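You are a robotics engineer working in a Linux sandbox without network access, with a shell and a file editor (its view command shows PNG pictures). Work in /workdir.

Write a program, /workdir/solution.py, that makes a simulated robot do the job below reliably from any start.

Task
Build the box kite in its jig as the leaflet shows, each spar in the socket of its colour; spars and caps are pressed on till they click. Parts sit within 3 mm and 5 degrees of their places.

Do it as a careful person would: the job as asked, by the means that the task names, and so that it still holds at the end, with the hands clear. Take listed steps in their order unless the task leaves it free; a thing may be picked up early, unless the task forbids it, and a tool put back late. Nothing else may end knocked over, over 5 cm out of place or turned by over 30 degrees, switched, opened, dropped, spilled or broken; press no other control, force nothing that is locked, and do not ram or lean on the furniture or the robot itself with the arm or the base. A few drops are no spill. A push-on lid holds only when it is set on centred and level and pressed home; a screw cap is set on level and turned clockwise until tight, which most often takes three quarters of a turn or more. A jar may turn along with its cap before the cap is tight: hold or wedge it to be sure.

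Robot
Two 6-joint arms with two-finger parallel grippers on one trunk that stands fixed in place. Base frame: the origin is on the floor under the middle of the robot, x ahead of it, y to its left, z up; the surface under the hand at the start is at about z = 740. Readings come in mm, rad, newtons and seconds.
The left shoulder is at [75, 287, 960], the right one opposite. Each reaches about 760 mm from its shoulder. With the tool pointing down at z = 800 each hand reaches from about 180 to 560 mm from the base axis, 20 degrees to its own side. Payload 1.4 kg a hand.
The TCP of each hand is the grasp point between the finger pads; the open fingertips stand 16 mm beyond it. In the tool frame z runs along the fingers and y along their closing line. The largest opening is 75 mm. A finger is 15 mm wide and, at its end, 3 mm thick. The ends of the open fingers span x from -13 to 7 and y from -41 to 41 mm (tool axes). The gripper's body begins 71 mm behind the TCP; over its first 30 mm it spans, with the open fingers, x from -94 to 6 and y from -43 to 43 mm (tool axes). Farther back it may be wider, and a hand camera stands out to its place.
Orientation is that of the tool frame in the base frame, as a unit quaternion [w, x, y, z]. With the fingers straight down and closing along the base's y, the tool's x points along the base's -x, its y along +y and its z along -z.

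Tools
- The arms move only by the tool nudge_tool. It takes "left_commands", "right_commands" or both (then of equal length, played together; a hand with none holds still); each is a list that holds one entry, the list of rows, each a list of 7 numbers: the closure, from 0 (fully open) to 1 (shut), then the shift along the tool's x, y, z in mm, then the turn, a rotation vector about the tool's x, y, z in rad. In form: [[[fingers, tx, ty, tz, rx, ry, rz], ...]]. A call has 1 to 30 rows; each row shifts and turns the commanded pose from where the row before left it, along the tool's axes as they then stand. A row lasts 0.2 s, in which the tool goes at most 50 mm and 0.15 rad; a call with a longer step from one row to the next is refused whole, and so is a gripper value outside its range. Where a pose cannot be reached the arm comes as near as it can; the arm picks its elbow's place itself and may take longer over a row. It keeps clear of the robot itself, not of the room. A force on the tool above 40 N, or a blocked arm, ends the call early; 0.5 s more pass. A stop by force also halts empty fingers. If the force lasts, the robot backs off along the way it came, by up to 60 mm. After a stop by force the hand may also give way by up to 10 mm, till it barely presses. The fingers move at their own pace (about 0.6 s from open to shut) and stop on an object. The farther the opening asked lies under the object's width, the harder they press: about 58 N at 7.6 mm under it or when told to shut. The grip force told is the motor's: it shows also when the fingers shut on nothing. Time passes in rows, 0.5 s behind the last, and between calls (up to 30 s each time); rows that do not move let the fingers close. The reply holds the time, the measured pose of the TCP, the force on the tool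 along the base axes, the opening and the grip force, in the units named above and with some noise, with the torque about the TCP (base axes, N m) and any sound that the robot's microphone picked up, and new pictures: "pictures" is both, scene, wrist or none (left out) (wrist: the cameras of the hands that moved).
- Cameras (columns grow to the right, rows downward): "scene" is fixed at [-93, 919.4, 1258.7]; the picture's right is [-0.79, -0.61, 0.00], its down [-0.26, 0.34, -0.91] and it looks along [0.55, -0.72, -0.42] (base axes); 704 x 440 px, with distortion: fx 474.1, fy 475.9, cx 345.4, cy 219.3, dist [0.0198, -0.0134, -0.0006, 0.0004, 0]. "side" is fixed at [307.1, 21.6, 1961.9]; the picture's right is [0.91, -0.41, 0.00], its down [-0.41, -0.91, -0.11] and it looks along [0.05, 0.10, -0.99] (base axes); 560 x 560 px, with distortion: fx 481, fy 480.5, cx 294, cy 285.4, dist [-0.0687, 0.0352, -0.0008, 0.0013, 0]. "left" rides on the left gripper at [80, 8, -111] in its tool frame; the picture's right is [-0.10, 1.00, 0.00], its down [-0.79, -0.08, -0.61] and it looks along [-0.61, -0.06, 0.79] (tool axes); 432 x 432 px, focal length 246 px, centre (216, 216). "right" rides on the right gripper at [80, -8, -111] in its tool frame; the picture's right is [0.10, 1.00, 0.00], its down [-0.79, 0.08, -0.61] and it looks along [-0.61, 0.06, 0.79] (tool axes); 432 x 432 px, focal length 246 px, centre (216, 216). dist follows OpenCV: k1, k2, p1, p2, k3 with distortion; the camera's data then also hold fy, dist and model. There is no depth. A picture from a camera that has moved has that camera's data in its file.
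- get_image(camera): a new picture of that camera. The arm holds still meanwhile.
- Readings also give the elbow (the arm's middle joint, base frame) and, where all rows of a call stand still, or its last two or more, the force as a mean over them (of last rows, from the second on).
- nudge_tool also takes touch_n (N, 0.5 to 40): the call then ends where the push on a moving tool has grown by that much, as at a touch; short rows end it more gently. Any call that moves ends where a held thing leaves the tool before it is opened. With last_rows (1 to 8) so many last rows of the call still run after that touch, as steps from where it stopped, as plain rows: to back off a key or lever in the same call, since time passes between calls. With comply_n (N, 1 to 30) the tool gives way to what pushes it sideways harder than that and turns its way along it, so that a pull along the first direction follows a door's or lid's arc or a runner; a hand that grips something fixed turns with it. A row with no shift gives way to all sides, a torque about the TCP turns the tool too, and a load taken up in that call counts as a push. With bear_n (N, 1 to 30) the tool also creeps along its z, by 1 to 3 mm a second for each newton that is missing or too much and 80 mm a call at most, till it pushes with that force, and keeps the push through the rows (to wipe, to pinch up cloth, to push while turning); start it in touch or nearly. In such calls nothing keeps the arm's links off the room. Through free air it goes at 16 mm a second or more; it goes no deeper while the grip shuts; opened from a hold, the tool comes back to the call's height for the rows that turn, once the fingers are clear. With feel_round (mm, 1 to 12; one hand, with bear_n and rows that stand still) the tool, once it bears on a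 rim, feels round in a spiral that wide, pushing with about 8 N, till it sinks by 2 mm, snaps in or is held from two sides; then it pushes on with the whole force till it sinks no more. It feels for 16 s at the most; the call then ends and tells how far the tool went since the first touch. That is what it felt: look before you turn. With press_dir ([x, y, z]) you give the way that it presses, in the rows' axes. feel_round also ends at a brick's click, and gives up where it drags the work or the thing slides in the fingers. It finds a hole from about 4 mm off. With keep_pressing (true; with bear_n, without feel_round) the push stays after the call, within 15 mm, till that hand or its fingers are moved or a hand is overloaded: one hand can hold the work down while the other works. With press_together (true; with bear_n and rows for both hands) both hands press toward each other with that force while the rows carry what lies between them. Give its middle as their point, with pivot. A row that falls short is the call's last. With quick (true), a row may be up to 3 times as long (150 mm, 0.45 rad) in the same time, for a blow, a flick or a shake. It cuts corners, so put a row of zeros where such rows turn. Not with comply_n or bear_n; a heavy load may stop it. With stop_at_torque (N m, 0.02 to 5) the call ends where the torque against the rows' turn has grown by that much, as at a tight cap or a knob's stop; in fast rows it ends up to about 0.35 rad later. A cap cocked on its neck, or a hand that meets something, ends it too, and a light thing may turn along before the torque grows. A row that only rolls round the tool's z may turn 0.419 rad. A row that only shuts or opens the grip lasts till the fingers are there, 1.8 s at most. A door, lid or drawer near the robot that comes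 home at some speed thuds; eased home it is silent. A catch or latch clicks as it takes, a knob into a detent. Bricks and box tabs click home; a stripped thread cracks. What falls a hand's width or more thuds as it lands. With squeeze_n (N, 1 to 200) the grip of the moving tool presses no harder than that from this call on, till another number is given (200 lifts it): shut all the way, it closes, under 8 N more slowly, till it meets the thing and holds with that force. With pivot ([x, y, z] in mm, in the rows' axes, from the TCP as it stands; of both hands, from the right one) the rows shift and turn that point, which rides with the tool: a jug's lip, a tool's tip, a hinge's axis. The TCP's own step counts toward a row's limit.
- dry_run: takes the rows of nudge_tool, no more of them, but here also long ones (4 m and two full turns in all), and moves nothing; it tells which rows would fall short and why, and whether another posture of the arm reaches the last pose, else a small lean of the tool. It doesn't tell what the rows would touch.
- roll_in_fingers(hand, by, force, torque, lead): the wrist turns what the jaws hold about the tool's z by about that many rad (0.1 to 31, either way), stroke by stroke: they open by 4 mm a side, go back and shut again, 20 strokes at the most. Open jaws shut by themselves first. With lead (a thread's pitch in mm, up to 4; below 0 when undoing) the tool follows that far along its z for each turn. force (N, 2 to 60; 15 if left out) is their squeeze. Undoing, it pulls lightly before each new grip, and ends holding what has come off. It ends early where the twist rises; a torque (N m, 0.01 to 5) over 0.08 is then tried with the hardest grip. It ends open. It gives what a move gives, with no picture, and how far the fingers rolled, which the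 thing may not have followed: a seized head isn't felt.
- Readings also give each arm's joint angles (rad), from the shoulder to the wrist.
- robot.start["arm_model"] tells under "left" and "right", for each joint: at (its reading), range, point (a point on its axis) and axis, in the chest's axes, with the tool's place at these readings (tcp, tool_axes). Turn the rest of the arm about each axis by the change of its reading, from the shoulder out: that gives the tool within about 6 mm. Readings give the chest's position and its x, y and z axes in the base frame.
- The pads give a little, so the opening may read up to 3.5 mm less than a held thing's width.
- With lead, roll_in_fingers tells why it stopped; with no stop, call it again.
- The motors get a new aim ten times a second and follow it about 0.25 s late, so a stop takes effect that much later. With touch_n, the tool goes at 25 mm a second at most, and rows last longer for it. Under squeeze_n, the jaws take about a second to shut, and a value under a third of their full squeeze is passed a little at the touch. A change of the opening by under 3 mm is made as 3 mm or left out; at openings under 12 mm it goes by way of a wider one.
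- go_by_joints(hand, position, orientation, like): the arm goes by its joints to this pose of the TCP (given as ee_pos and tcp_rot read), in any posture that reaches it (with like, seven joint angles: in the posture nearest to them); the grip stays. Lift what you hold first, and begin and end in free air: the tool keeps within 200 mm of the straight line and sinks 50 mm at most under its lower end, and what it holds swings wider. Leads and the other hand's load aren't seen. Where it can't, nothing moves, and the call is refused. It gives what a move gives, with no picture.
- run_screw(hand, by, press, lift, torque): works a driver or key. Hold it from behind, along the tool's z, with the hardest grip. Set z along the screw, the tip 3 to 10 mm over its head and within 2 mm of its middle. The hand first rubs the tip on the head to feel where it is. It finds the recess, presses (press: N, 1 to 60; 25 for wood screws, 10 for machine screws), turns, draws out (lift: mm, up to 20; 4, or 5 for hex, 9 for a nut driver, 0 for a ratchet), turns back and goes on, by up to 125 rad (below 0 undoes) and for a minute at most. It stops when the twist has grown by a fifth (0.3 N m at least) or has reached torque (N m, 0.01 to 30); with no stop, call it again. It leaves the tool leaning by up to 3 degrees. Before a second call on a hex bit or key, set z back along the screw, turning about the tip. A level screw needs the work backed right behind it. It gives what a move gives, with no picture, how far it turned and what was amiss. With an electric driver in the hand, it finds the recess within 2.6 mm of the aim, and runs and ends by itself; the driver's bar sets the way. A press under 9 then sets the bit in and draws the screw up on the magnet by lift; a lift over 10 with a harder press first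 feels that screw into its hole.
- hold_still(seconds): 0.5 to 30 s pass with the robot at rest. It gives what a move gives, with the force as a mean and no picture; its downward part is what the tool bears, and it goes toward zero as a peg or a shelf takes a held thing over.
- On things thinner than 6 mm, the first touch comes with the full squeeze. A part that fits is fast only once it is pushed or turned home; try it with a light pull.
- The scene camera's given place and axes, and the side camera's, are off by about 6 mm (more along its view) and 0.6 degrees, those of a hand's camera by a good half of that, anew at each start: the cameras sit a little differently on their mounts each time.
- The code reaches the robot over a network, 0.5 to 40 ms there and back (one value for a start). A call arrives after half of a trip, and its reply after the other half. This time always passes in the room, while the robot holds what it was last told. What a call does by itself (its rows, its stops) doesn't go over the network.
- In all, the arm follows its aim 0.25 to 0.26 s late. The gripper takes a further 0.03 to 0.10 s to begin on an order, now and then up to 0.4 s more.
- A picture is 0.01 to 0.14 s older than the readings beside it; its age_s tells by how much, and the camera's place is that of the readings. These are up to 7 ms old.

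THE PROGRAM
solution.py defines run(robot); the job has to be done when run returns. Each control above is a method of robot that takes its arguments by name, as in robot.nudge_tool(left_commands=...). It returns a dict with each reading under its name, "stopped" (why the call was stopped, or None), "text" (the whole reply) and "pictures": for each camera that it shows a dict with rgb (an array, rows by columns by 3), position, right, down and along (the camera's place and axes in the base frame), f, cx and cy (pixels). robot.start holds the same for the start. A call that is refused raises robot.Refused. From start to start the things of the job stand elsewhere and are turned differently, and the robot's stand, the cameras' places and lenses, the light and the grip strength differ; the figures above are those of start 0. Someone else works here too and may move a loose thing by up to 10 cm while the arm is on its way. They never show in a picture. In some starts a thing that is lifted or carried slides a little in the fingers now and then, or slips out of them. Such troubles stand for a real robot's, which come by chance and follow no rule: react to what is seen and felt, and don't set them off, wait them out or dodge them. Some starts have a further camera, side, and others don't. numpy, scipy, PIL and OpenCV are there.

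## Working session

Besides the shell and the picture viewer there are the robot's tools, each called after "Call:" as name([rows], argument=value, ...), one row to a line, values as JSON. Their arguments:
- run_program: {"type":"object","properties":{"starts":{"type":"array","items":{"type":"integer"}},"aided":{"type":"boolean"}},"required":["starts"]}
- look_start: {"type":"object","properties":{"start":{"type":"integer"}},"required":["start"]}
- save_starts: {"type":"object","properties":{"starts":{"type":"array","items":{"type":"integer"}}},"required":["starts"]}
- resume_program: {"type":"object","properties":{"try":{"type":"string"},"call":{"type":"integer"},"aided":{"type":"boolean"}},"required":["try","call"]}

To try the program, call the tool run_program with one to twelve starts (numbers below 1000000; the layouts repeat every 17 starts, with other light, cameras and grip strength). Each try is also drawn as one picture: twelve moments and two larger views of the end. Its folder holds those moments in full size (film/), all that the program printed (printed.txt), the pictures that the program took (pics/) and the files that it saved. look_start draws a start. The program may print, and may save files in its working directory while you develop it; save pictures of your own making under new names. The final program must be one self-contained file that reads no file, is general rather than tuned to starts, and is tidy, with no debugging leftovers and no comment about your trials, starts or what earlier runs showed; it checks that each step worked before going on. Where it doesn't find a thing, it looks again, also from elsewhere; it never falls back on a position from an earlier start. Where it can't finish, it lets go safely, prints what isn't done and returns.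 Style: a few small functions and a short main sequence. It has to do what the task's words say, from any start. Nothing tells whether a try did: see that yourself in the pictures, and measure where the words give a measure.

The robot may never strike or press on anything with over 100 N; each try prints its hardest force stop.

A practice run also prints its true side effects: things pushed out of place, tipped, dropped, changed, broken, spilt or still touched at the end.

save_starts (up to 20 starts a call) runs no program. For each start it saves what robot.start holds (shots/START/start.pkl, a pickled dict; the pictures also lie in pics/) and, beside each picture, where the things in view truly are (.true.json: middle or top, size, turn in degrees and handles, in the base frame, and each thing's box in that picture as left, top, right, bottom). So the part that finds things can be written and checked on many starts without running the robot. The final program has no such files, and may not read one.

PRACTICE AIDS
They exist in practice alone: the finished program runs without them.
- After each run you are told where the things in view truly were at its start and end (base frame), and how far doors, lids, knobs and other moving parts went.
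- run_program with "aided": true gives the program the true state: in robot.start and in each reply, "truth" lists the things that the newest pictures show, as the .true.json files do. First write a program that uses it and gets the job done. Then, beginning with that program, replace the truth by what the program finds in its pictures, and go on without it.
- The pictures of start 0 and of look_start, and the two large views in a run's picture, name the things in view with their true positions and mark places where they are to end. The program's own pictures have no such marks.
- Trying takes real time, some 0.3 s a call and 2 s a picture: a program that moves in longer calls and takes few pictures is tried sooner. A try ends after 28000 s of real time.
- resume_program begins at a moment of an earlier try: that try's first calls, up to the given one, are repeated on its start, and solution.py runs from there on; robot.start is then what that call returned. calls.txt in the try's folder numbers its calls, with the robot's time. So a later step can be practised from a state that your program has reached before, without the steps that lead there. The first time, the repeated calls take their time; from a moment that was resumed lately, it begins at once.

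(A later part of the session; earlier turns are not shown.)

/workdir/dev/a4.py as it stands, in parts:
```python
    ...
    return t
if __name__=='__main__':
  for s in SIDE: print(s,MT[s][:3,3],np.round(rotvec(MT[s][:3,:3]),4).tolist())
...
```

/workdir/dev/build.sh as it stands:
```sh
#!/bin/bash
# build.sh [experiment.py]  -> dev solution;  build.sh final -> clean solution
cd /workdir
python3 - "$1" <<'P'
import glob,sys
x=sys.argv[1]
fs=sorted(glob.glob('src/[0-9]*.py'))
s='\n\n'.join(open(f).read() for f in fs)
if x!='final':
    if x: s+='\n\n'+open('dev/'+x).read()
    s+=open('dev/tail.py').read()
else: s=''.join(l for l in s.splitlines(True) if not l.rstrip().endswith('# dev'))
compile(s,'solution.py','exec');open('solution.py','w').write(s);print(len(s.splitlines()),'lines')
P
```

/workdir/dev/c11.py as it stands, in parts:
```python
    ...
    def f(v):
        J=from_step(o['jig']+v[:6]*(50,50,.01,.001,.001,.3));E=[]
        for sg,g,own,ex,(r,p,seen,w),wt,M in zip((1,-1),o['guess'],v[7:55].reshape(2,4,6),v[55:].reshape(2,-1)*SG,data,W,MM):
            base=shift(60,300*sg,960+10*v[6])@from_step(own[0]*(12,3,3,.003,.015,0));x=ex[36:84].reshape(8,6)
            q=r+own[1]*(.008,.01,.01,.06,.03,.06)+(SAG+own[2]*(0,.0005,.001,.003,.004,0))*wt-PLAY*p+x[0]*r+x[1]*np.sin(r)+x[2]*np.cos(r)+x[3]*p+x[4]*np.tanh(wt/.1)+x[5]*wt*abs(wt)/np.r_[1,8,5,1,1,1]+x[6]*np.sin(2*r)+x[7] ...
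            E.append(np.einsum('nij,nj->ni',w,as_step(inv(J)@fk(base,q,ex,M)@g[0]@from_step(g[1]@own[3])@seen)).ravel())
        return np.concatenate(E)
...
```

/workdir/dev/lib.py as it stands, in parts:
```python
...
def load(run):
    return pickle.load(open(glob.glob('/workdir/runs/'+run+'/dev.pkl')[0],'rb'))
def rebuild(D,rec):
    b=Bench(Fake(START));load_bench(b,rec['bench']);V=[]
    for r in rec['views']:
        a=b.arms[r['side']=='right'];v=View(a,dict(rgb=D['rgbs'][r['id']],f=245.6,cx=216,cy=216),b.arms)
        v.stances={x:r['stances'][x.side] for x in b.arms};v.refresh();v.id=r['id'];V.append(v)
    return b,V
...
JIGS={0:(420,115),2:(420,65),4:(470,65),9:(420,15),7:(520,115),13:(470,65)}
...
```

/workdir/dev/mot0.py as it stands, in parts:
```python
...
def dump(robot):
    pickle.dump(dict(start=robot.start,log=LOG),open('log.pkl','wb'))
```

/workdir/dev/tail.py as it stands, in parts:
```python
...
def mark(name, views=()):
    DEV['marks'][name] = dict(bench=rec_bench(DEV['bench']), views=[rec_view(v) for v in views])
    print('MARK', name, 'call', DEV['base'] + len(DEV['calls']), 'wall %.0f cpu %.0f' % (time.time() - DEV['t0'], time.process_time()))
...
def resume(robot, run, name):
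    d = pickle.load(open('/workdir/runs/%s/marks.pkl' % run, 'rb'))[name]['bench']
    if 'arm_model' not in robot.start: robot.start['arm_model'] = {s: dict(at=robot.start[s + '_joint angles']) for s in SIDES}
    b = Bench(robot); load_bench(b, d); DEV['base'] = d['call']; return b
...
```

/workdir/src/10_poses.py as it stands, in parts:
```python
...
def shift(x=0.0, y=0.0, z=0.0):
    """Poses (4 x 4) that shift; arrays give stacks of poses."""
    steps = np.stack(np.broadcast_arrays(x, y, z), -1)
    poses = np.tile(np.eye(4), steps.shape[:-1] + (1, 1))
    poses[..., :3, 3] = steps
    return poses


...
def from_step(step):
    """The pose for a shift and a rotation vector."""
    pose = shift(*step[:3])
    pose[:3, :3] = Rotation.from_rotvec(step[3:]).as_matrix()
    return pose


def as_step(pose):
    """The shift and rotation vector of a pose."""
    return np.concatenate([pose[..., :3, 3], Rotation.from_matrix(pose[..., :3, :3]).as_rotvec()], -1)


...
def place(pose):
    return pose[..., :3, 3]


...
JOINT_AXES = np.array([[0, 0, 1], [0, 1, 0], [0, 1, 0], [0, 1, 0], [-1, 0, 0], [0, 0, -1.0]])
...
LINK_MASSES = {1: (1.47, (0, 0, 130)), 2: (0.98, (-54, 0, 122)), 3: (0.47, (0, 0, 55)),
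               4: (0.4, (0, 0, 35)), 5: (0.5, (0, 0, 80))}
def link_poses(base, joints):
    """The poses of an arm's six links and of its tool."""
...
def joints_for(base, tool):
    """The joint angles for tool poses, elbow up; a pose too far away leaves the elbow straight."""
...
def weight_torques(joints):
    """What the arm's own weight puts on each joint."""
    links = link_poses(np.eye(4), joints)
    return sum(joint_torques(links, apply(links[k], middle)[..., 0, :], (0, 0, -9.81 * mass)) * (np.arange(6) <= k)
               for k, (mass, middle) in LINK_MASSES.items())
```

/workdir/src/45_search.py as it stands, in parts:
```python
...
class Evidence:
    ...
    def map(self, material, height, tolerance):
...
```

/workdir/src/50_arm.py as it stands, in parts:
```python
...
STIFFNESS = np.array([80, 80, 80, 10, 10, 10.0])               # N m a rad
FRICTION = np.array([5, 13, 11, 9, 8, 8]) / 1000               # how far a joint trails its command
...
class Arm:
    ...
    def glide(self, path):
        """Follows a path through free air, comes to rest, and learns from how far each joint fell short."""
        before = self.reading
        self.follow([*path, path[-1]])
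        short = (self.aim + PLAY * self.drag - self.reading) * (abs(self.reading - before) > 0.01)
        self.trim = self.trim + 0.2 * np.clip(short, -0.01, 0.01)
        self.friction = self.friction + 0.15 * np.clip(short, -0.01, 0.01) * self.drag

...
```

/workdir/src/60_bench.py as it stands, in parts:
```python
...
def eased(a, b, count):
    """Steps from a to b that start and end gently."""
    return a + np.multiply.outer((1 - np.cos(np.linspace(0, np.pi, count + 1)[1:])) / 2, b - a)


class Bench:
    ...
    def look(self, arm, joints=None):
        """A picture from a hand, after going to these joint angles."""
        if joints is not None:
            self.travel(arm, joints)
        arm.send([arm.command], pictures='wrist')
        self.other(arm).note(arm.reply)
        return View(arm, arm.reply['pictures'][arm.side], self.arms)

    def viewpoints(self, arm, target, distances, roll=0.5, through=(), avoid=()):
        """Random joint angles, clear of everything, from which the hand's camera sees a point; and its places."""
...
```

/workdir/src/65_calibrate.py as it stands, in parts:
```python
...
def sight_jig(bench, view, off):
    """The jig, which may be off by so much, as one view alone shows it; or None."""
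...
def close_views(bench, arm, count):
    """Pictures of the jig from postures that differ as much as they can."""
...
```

View /workdir/pics/c1.png

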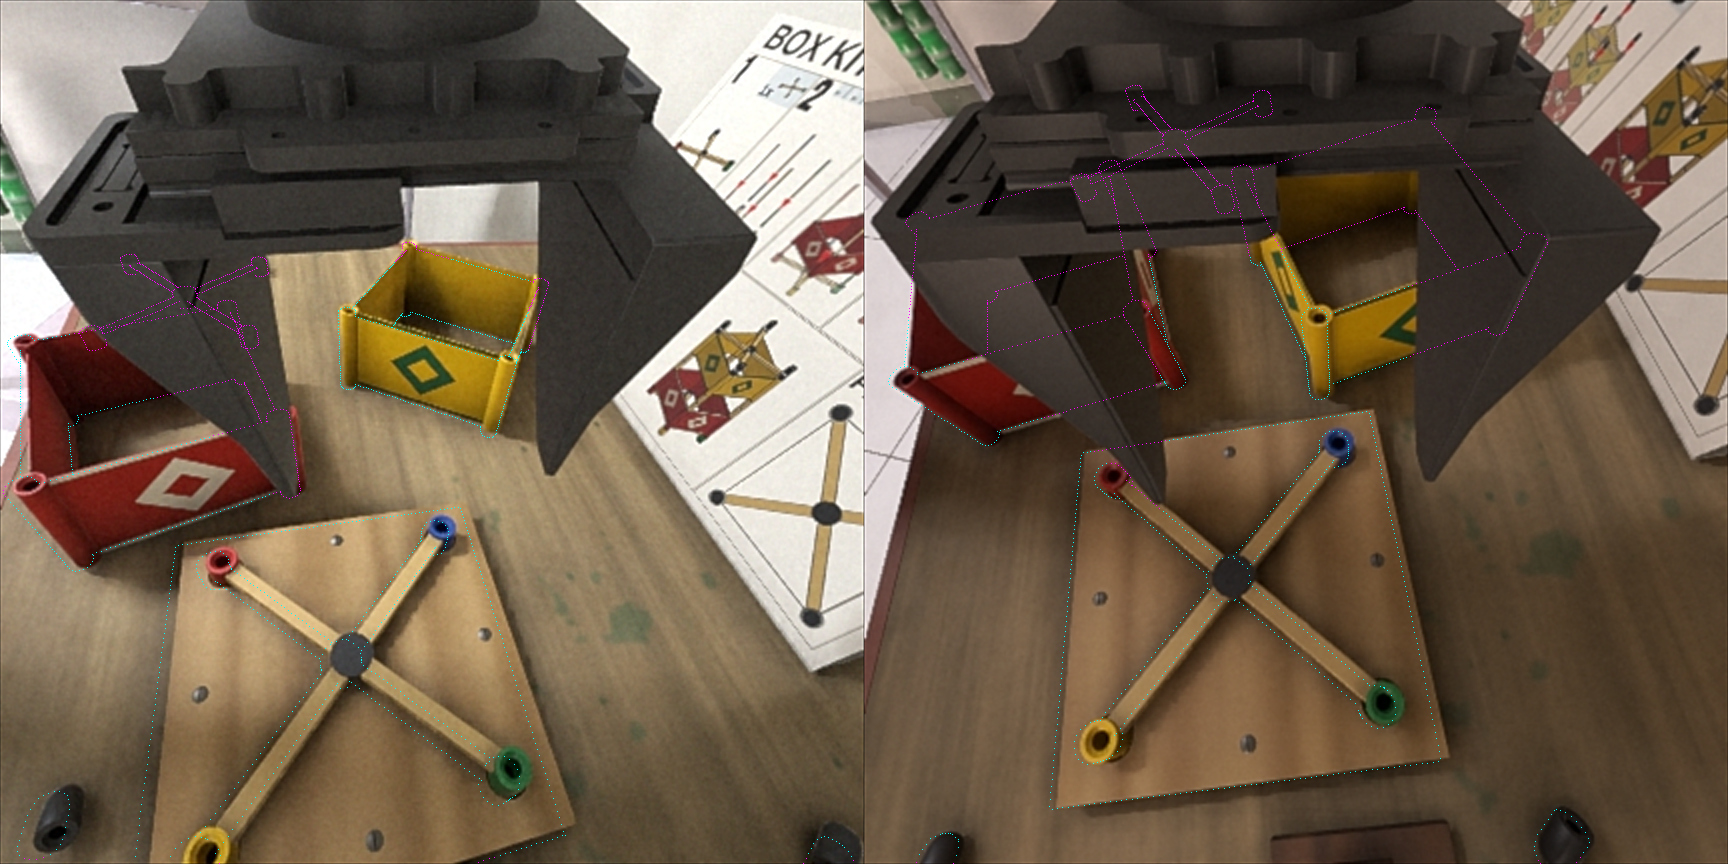

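```bash
cd /workdir/dev; cat > x3.py <<'E'
def run(robot):
    b=resume(robot,'015_start7','cal2');a=b.arms[0];V=[]
    q=np.array([-0.32,0.95,0.63,1.42,0.11,1.76]);V.append(b.look(a,q))
    for j in range(6):
        for s in (1,-1):
            p=q-s*.08*np.eye(6)[j];a.glide(np.vstack([eased(q,p,4),eased(p,q,6)]));V.append(b.look(a))
    J,_=b.viewpoints(a,place(b.jig.pose),(230,420),roll=1.5)
    for k in range(10): V.append(b.look(a,q+(k+1)/10*(np.array([0.02,0.67,1.28,1.07,-0.62,0.03])-q)))
    V+=close_views(b,a,22);mark('v',V)
E
./build.sh x3.py
```

```text
1034 lines
```

Call:
resume_program(try="015_start7", call=89)

```text
start 7: the program ran to its end; ended at 464 s after 92 calls; force stops 0; side effects: none; picture: runs/016_start7/film.png
truly, at the start (base frame, mm): spacer tube middle [476.0, -40.0, 778.0], turned -91.0 degrees; spacer tube middle [475.0, -84.0, 778.0], turned -91.0 degrees; spacer tube middle [475.0, -128.0, 778.0], turned -91.0 degrees; spacer tube middle [474.0, -172.0, 778.0], turned -91.0 degrees; red sail cell middle [417.0, 293.0, 777.0], turned -74.0 degrees; yellow sail cell middle [640.0, 375.0, 777.0], turned -33.0 degrees; head cross middle [406.0, 495.0, 748.0], turned -94.0 degrees; red long spar middle [578.0, -120.0, 876.0], turned -82.0 degrees; end cap middle [340.0, 41.0, 749.0], turned 108.0 degrees; yellow long spar middle [591.0, -207.0, 876.0], turned -82.0 degrees; end cap middle [732.0, -13.0, 748.0], turned -148.0 degrees; green long spar middle [572.0, -76.0, 876.0], turned -82.0 degrees; end cap middle [391.0, 80.0, 749.0], turned 104.0 degrees; blue long spar middle [585.0, -164.0, 876.0], turned -82.0 degrees; end cap middle [351.0, -247.0, 749.0], turned -73.0 degrees; red rung middle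 [426.0, -448.0, 782.0], turned -90.0 degrees
truly, at the end (base frame, mm): spacer tube middle [476.0, -40.0, 778.0], turned -91.0 degrees; spacer tube middle [475.0, -84.0, 778.0], turned -91.0 degrees; spacer tube middle [475.0, -128.0, 778.0], turned -91.0 degrees; spacer tube middle [474.0, -172.0, 778.0], turned -91.0 degrees; red sail cell middle [417.0, 293.0, 777.0], turned -74.0 degrees; yellow sail cell middle [640.0, 375.0, 777.0], turned -33.0 degrees; head cross middle [406.0, 495.0, 748.0], turned -94.0 degrees; red long spar middle [578.0, -120.0, 876.0], turned -82.0 degrees; end cap middle [340.0, 41.0, 749.0], turned 108.0 degrees; yellow long spar middle [591.0, -207.0, 876.0], turned -82.0 degrees; end cap middle [732.0, -13.0, 748.0], turned -148.0 degrees; green long spar middle [572.0, -76.0, 876.0], turned -82.0 degrees; end cap middle [391.0, 80.0, 749.0], turned 104.0 degrees; blue long spar middle [585.0, -164.0, 876.0], turned -82.0 degrees; end cap middle [351.0, -247.0, 749.0], turned -73.0 degrees; foot cross middle [520.0, 115.0, 759.0], turned -90.0 degrees
MARK v call 181 wall 93 cpu 4
MARK end call 181 wall 93 cpu 4
```

```bash
cd /workdir/dev; cat > c9.py <<'E'
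from lib import *
D=load('016_start7');b,V=rebuild(D,D['marks']['v']);a=b.arms[0]
O=pickle.load(open('c10.pkl','rb'));O[7]['data'][0]=O[7]['data'][0][:15]
for i,v in enumerate(V):
    s=sight_jig(b,v,6)
    if s:
        e=as_step(inv(b.jig.pose)@v.camera@s[1]);r,p,_=v.stances[a]
        print(i,(e*[1,1,1,57,57,57]).round(1),r,p.round(1),weight_torques(r)[1:5]);O[7]['data'][0].append((r,p,s[1],s[2],p*FRICTION))
pickle.dump(O,open('c10.pkl','wb'))
E
python3 c9.py
```

```text
0 [ 4.9  1.2  1.2  0.1 -0.4  0.3] [-0.32  0.94  0.63  1.38  0.13  1.82] [-1.  1. -1.  1.  1.  1.] [11.16  4.74  0.28 -0.07]
1 [ 4.6  1.1  1.8  0.1 -0.4  0.3] [-0.32  0.95  0.63  1.38  0.14  1.83] [0.7 1.  1.  1.  1.  1. ] [11.21  4.73  0.26 -0.07]
2 [ 4.8  0.6  1.1  0.  -0.3  0.3] [-0.33  0.95  0.62  1.39  0.14  1.83] [-0.9 -1.   1.  -0.6  1.   0.7] [11.19  4.72  0.26 -0.07]
3 [ 4.2  0.5  0.6  0.  -0.1  0.3] [-0.33  0.93  0.63  1.38  0.13  1.83] [-0.9  0.2 -1.   1.  -0.3 -1. ] [11.12  4.73  0.28 -0.07]
4 [ 5.6  0.6  2.1 -0.  -0.3  0.3] [-0.33  0.95  0.6   1.4   0.14  1.83] [-0.3  1.  -1.   1.   0.2 -1. ] [11.19  4.72  0.28 -0.07]
5 [ 3.7  0.9  1.3  0.1 -0.2  0.3] [-0.33  0.92  0.64  1.38  0.14  1.83] [-1. -1.  1. -1.  1.  1.] [11.09  4.74  0.28 -0.07]
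6 [ 4.9  0.7  1.6  0.  -0.2  0.3] [-0.33  0.94  0.61  1.4   0.14  1.83] [-0.4  1.  -1.   1.   1.   0.3] [11.12  4.71  0.29 -0.07]
7 [ 4.4  0.8  1.2  0.  -0.2  0.4] [-0.33  0.93  0.62  1.38  0.14  1.83] [-0.7 -1.   1.  -1.   0.3 -0.7] [11.13  4.74  0.29 -0.07]
8 [ 5.4  0.8  1.5 -0.  -0.3  0.4] [-0.33  0.94  0.6   1.39  0.14  1.83] [-0.4  1.  -1.   1.  -0.  -0.4] [11.13  4.72  0.31 -0.07]
9 [ 5.   1.5  1.6  0.1 -0.2  0.4] [-0.33  0.94  0.6   1.38  0.13  1.83] [ 0.   1.  -1.   1.  -1.  -0.7] [11.16  4.73  0.3  -0.06]
10 [ 5.1  1.7  1.1  0.1 -0.2  0.5] [-0.33  0.93  0.61  1.38  0.13  1.83] [-1.  -0.4 -1.   1.  -0.6  1. ] [11.14  4.73  0.31 -0.06]
11 [ 5.1  1.7  1.7  0.1 -0.2  0.5] [-0.33  0.94  0.6   1.38  0.11  1.82] [-0.8  1.  -1.   1.  -1.  -0.4] [11.16  4.73  0.31 -0.06]
12 [ 5.   1.8  1.3  0.  -0.2  0.4] [-0.33  0.93  0.62  1.38  0.12  1.82] [-1.  -1.   1.  -1.   0.7  0.3] [11.15  4.74  0.3  -0.06]
13 [ 2.1 -0.5  0.7  0.1 -0.1  0.1] [-0.28  0.92  0.69  1.35  0.05  1.65] [ 1.  -0.8 -1.   1.  -1.  -1. ] [11.12  4.78  0.26 -0.02]
14 [ 1.1 -0.9  0.6  0.2 -0.2 -0. ] [-0.26  0.89  0.75  1.32 -0.02  1.48] [ 0.9 -1.   1.  -1.  -1.  -0.7] [11.    4.81  0.26  0.01]
15 [ 0.4 -0.9  0.6  0.1 -0.2 -0. ] [-0.22  0.86  0.82  1.28 -0.1   1.3 ] [ 1.  1. -1.  1. -1. -1.] [10.88  4.84  0.26  0.05]
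16 [ 0.3 -0.7 -0.1 -0.1 -0.2  0.1] [-0.18  0.83  0.88  1.24 -0.17  1.13] [ 1. -1.  1. -1. -1. -1.] [10.76  4.87  0.27  0.09]
17 [ 0.1 -0.4 -0.3 -0.1 -0.2 -0. ] [-0.15  0.81  0.92  1.22 -0.25  0.95] [ 1. -1.  1. -1. -1. -1.] [10.66  4.88  0.26  0.13]
18 [ 0.3 -0.1 -0.4 -0.  -0.1 -0. ] [-0.11  0.78  0.99  1.18 -0.32  0.78] [ 1. -1.  1. -1. -1. -1.] [10.52  4.9   0.26  0.16]
19 [-0.1 -0.3  0.1  0.1  0.1  0. ] [-0.08  0.75  1.06  1.14 -0.39  0.61] [ 1. -1.  1. -1. -1. -1.] [10.32  4.91  0.26  0.2 ]
20 [0.  0.  0.3 0.1 0.1 0.1] [-0.05  0.72  1.13  1.11 -0.46  0.44] [ 1. -1.  1. -1. -1. -1.] [10.19  4.91  0.25  0.23]
21 [0.1 0.4 0.5 0.1 0.1 0. ] [-0.01  0.7   1.19  1.07 -0.54  0.27] [ 1. -1.  1. -1. -1. -1.] [10.01  4.9   0.25  0.27]
22 [-0.2  0.6  0.4  0.3  0.3  0.1] [ 0.02  0.66  1.26  1.04 -0.61  0.1 ] [ 0.9 -1.   1.  -1.  -1.  -0.6] [9.78 4.89 0.24 0.3 ]
23 [ 0.  -0.1  1.  -0.1  0.  -0.1] [-0.67  0.55  0.98  1.43  0.16  0.08] [-0.9 -1.   1.  -1.   1.  -1. ] [ 8.82  4.66  0.26 -0.08]
24 [ 0.1 -0.1  0.1 -0.   0.   0. ] [-0.46  0.3   1.56  0.89  0.07  0.82] [ 1.  -1.   1.  -1.  -0.5 -1. ] [ 7.57  5.19  0.54 -0.03]
25 [-1.2 -1.  -0.  -0.2  0.3  0. ] [-0.75  0.18  1.74  0.78  0.53  1.98] [-1. -1.  1. -1.  1.  1.] [ 6.68  5.22  0.57 -0.24]
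26 [-1.  -0.9 -0.2 -0.1  0.1 -0.1] [-1.    0.66  1.4   1.01  0.85  1.31] [-1.  1. -1.  1.  1. -1.] [ 9.52  4.66  0.09 -0.4 ]
27 [-0.4 -0.7 -0.5  0.1 -0.1  0. ] [-0.29  0.63  1.18  1.23  0.08  1.99] [ 1.  -0.1 -1.   1.  -1.   0.9] [ 9.49  4.8   0.14 -0.04]
28 [ 3.3  0.6  0.3 -0.1  0.   0.3] [-0.37  1.    0.66  1.3  -0.04  0.92] [-1.  -1.   1.  -1.  -1.  -0.9] [11.54  4.83  0.26  0.02]
29 [-0.4 -1.3  0.7  0.1  0.2 -0.2] [-0.87  1.14  0.68  1.4   0.96  0.38] [-1.  1.  1.  1.  1. -1.] [11.79  4.56 -0.1  -0.43]
30 [ 0.2  0.4  0.8  0.3 -0.1  0. ] [-0.66  1.03  0.76  1.43  0.23 -0.94] [ 0.9 -1.   1.  -1.  -1.  -0.8] [11.36  4.53 -0.12 -0.12]
31 [1.7 0.1 0.3 0.1 0.2 0.1] [-0.06  1.04  0.74  1.42 -0.69 -1.91] [ 1.  1. -1. -1. -1. -1.] [11.44  4.56 -0.09  0.34]
32 [ 0.3 -0.5  0.1 -0.2  0.2 -0.2] [ 0.26  0.72  1.42  0.96 -0.95 -1.62] [ 1. -1.  1. -1. -1.  1.] [9.79 4.55 0.06 0.43]
33 [ 0.3 -1.   0.7  0.1 -0.1 -0. ] [-0.44  0.4   1.7   0.71 -0.15 -1.69] [-1. -1.  1. -1.  1. -1.] [8.09 4.99 0.47 0.07]
34 [-0.  -0.4  0.1  0.1  0.  -0. ] [-0.59  0.45  1.75  0.45  0.29 -0.53] [-1.  1.  1. -1.  1.  1.] [ 8.54  5.04  0.66 -0.13]
35 [-0.1 -0.8  0.5 -0.1 -0.  -0.1] [-1.21  0.35  2.    0.56  0.88 -0.03] [-1.  -0.6  1.  -0.9  1.   1. ] [ 7.09  4.39  0.28 -0.4 ]
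36 [-0.   0.9  0.6  0.  -0.   0.1] [-0.63 -0.01  2.5  -0.18  0.39  0.36] [ 1. -1.  1. -1. -1.  1.] [ 4.71  4.78  1.03 -0.14]
37 [-0.  -0.5 -0.1 -0.   0.2 -0.1] [-0.07  0.06  2.47 -0.32 -0.4  -0.02] [ 1.   1.  -0.1 -1.  -1.  -1. ] [5.23 4.76 1.11 0.12]
38 [-0.  -0.2 -0.5 -0.   0.2  0. ] [-0.03  0.04  2.08  0.57 -0.61 -0.31] [ 1. -1. -1.  1. -1. -1.] [5.43 5.09 0.58 0.27]
39 [-0.9 -1.4  0.3 -0.1  0.1 -0.1] [-0.02 -0.06  2.34  0.26 -0.26  1.08] [ 1. -1.  1. -1.  1.  1.] [4.58 5.07 0.81 0.11]
40 [-1.  -0.2 -0.1 -0.1  0.2 -0. ] [-0.71 -0.32  2.39  0.23  0.35  1.56] [-1. -1.  1. -1.  1.  1.] [ 3.11  5.58  1.04 -0.12]
41 [-1.4 -0.3 -0.4 -0.1  0.1  0. ] [-0.97  0.16  2.34 -0.02  0.98  1.73] [-1.  1. -1. -1.  1.  1.] [ 5.73  4.46  0.74 -0.35]
42 [ 0.4  0.2  0.7 -0.   0.1  0. ] [-0.61 -0.37  2.55  0.15  0.16 -0.92] [ 1. -1.  1.  1. -1. -1.] [ 2.58  5.45  1.03 -0.06]
43 [ 0.2 -0.1  0.8  0.   0.1 -0. ] [-0.18 -0.08  2.51 -0.1  -0.48 -1.71] [ 1.  1. -1. -1. -1. -1.] [4.29 4.89 0.99 0.17]
44 [-0.4  1.3  0.1  0.2 -0.1  0.2] [ 0.42  0.11  2.31  0.46 -0.97 -1.93] [ 0.9  0.5  0.6 -1.  -0.9 -0.2] [5.13 4.28 0.32 0.42]
```

```bash
cd /workdir/dev; cat > c12.py <<'E'
from lib import *
O=pickle.load(open('c10.pkl','rb'))
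def jac(q):
    L=link_poses(np.eye(4),q);A=[l[:,:3,:3]@a for l,a in zip(L,JOINT_AXES)]
    return np.stack([np.c_[np.cross(a,place(L[-1])-place(l))/1000,a] for l,a in zip(L,A)],-1)
def go(mode,lam=0,wr=1,its=1,cx=15,c3=0,t0=.1,show=False):
  tot=[];mx=[];LINK_MASSES[5]=(.5,(cx,0,80));LINK_MASSES[3]=(.47,(c3,0,55))
  for st,o in O.items():
    data=[list(map(np.array,zip(*d))) for d in o['data']];W=[weight_torques(d[0]) for d in data]
    def f(v):
        J=from_step(o['jig']+v[:6]*(50,50,.01,.001,.001,.3));E=[v]
        for sg,g,own,(r,p,seen,w,lag),wt in zip((1,-1),o['guess'],v[7:].reshape(2,5,6),data,W):
            off=own[1]*(.008,.01,.01,.06,.03,.06);c=own[0,:3]*(4,3,3)+(245*off[3],0,0)
            base=shift(60,300*sg,960+10*v[6])@from_step(own[0]*(0,0,0,.003,.015,0))
            tau=wt-STIFFNESS*FRICTION*p
            if mode=='base': base=shift(*c)@base
            if mode=='A': r=joints_for(np.eye(4),shift(*c)@link_poses(np.eye(4),r)[-1])
            if mode=='B':
                q=r
                for k in range(its):
                    G=jac(q)*np.r_[1,1,1,wr,wr,wr][:,None];d=(G.swapaxes(1,2)@inv(G@G.swapaxes(1,2)+lam**2*np.eye(6)))[:,:,:3]@c/1000;q=r+d if k==0 else (q+r+d)/2
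                r=q
            q=r+off+(np.array([.7,.7,.7,3,3,3])/1000+own[2]*(.0005,.0005,.0005,.002,.002,.002))*tau+(.002+.0015*own[4])*np.tanh(tau/t0)
            E.append(np.einsum('nij,nj->ni',w,as_step(inv(J)@link_poses(base,q)[-1]@shift(y=-1)@g[0]@from_step(g[1]@own[3])@seen)).ravel())
        return np.concatenate(E)
    s=least_squares(f,np.zeros(67),max_nfev=15);tot.append(2*s.cost);mx.append(abs(s.fun).max())
    if show:
        print('jig',(o['jig']+s.x[:6]*50)[:2]-JIGS[st],s.x[6]*10)
        for own in s.x[7:].reshape(2,5,6): print(st,own[0]*(4,3,3,3,15,0),own[1]*(8,10,10,60,30,60),np.array([.7,.7,.7,3,3,3])+own[2]*(.5,.5,.5,2,2,2),2+1.5*own[4])
  print(mode,lam,wr,its,round(sum(tot)),np.array(tot).round(),np.array(mx),flush=True)
if __name__=='__main__':
  go('base',show=1);go('A')
  for lam in (.003,.01,.02,.04): go('B',lam);go('B',lam,its=4)
E
time python3 c12.py
```

```text
jig [-2.2  -0.02] 0.8737817384725378
0 [  0.06   0.03  -0.87   2.58 -13.89  -0.  ] [  2.49  -3.85   2.33 -56.31  -4.97  18.14] [0.73 0.85 0.67 2.77 3.35 2.9 ] [2.53 1.91 2.05 1.91 1.77 1.15]
0 [  0.03  -0.03   0.94  -1.89 -15.83   0.  ] [ -2.54   3.56   4.88 -53.41  -0.72 -21.9 ] [0.84 0.47 0.38 1.79 4.85 2.76] [2.52 2.08 2.11 1.61 2.24 0.77]
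jig [-0.19  2.63] -1.4083000257378608
4 [ -0.26   2.11  -0.61   1.99 -17.28  -0.  ] [ 1.41  3.88 -0.19 40.45  4.52 40.03] [0.74 0.96 0.61 3.73 2.86 2.84] [2.81 2.09 2.   0.42 1.95 1.5 ]
4 [  0.25  -2.11   0.48  -3.6  -14.55   0.  ] [ -2.17   4.4   -8.42 -34.12  27.48 -17.42] [0.85 0.61 0.63 3.48 3.68 2.66] [2.53 2.1  1.81 0.62 1.99 0.13]
jig [-1.   -2.63] -0.4157094606491816
7 [  0.2   -1.83  -1.21  -3.24 -13.62   0.  ] [ -2.16   6.71  -3.62  38.23 -14.2  -64.8 ] [ 2.32  0.76  0.78  3.31 -1.13  3.15] [0.42 2.15 1.92 1.74 1.93 2.09]
7 [ -0.18   1.83   1.17   0.38 -15.05  -0.  ] [  3.22  -1.01  -0.47 -66.59 -27.96  10.36] [0.69 1.03 0.6  6.   6.15 2.77] [1.72 1.98 1.99 1.82 1.33 0.67]
jig [-1.56  1.68] -2.6854130505298652
13 [ -0.84  -1.12   0.47  -1.26 -11.76   0.  ] [ -2.48  -3.28   4.74  49.59   6.75 -18.56] [0.69 0.89 0.78 4.04 2.95 2.81] [ 2.36  1.93  2.11 -1.28  1.54  1.33]
13 [ 0.74  1.12 -0.71 -3.31 -8.99  0.  ] [ 0.86 -1.43 -1.01 73.55 12.56 39.31] [0.74 0.81 0.33 1.54 3.53 2.86] [2.86 1.97 1.98 1.68 2.27 1.38]
jig [-0.14  5.52] -0.7106950027687255
2 [ -2.05   0.17  -3.57   1.97 -20.45   0.  ] [  0.05   4.59   0.45  34.85  22.93 -33.81] [0.75 0.51 0.48 3.57 2.72 2.76] [3.01 2.1  2.01 2.44 2.27 1.1 ]
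2 [ 2.08 -0.17  3.5  -3.38 -7.04 -0.  ] [ -5.14   3.06  -7.41 -75.26  48.81  48.29] [0.74 0.43 0.23 3.81 3.17 2.86] [2.77 2.07 1.83 0.75 2.45 1.39]
jig [-2.69  1.85] -0.37465834947609444
9 [  0.75   2.63  -0.79   1.49 -18.79   0.  ] [  8.56   2.23  10.15  14.96 -38.34 -45.29] [0.86 0.53 0.09 1.95 3.24 2.84] [2.71 2.05 2.23 2.27 2.8  1.43]
9 [ -0.76  -2.63   0.75  -1.86 -12.08  -0.  ] [ -6.88   1.83   5.25  -3.64  23.4  -81.97] [0.73 0.49 0.25 2.66 3.47 2.88] [2.34 2.04 2.12 2.38 2.4  1.36]
base 0 1 1 3566 [ 148.  337. 2695.  243.   80.   62.] [2.23 5.23 9.1  7.32 2.11 1.93]
A 0 1 1 3553 [ 151.  346. 2676.  241.   78.   60.] [2.31 5.37 9.15 7.34 2.09 1.67]
B 0.003 1 1 2045 [ 143.  286. 1316.  171.   68.   60.] [2.01 4.47 6.93 3.51 2.03 1.63]
B 0.003 1 4 3671 [ 156.  352. 2763.  255.   84.   60.] [2.26 5.1  9.34 7.42 2.17 1.68]
B 0.01 1 1 2070 [ 141.  286. 1340.  174.   69.   60.] [1.98 4.48 6.92 3.46 2.04 1.61]
B 0.01 1 4 3644 [ 156.  349. 2744.  251.   85.   60.] [2.26 5.   9.21 7.34 2.17 1.66]
B 0.02 1 1 2168 [ 138.  296. 1416.  184.   75.   59.] [2.14 4.54 6.86 3.76 2.04 1.53]
B 0.02 1 4 2226 [ 155.  312. 1427.  187.   86.   59.] [2.23 4.54 7.42 2.95 2.16 1.6 ]
B 0.04 1 1 2419 [ 155.  314. 1598.  210.   87.   55.] [2.26 4.36 6.62 4.53 2.13 1.81]
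B 0.04 1 4 2365 [ 158.  318. 1532.  210.   90.   56.] [2.28 4.35 6.81 4.39 2.35 1.77]
real	2m22.380s
user	3m13.954s
sys	0m0.124s
```

```bash
cd /workdir/dev; cat > c13.py <<'E'
import c12
from c12 import *
from multiprocessing import Pool
d=O[7]['data'][0];O[7]['data'][0]=d[:16]+d[28:]
for k in (0,2,9): O.pop(k)
def g(a): go(*a)
Pool(4).map(g,[('base',),('B',.003),('B',.015,1,7),('B',.02,1,7),('B',.03,1,7),('B',.05,1,7),('B',.02,.3,7),('B',.03,.3,7)],1)
E
nproc; time OMP_NUM_THREADS=1 OPENBLAS_NUM_THREADS=1 python3 c13.py
```

```text
2
base 0 1 1 1751 [ 337. 1171.  243.] [ 5.23 14.08  7.32]
B 0.003 1 1 1149 [286. 692. 171.] [4.47 8.69 3.51]
B 0.03 1 7 1270 [312. 755. 203.] [4.46 9.02 3.89]
B 0.05 1 7 1415 [327. 869. 219.] [4.25 8.77 4.68]
B 0.02 1 7 1306 [315. 752. 238.] [4.54 9.84 6.98]
B 0.015 1 7 1487 [343. 896. 248.] [4.73 9.84 7.29]
B 0.03 0.3 7 1614 [ 338. 1030.  246.] [ 4.57 10.9   6.55]
B 0.02 0.3 7 1758 [ 344. 1162.  251.] [ 4.69 13.57  7.15]
real	1m6.108s
user	2m0.215s
sys	0m0.187s
```

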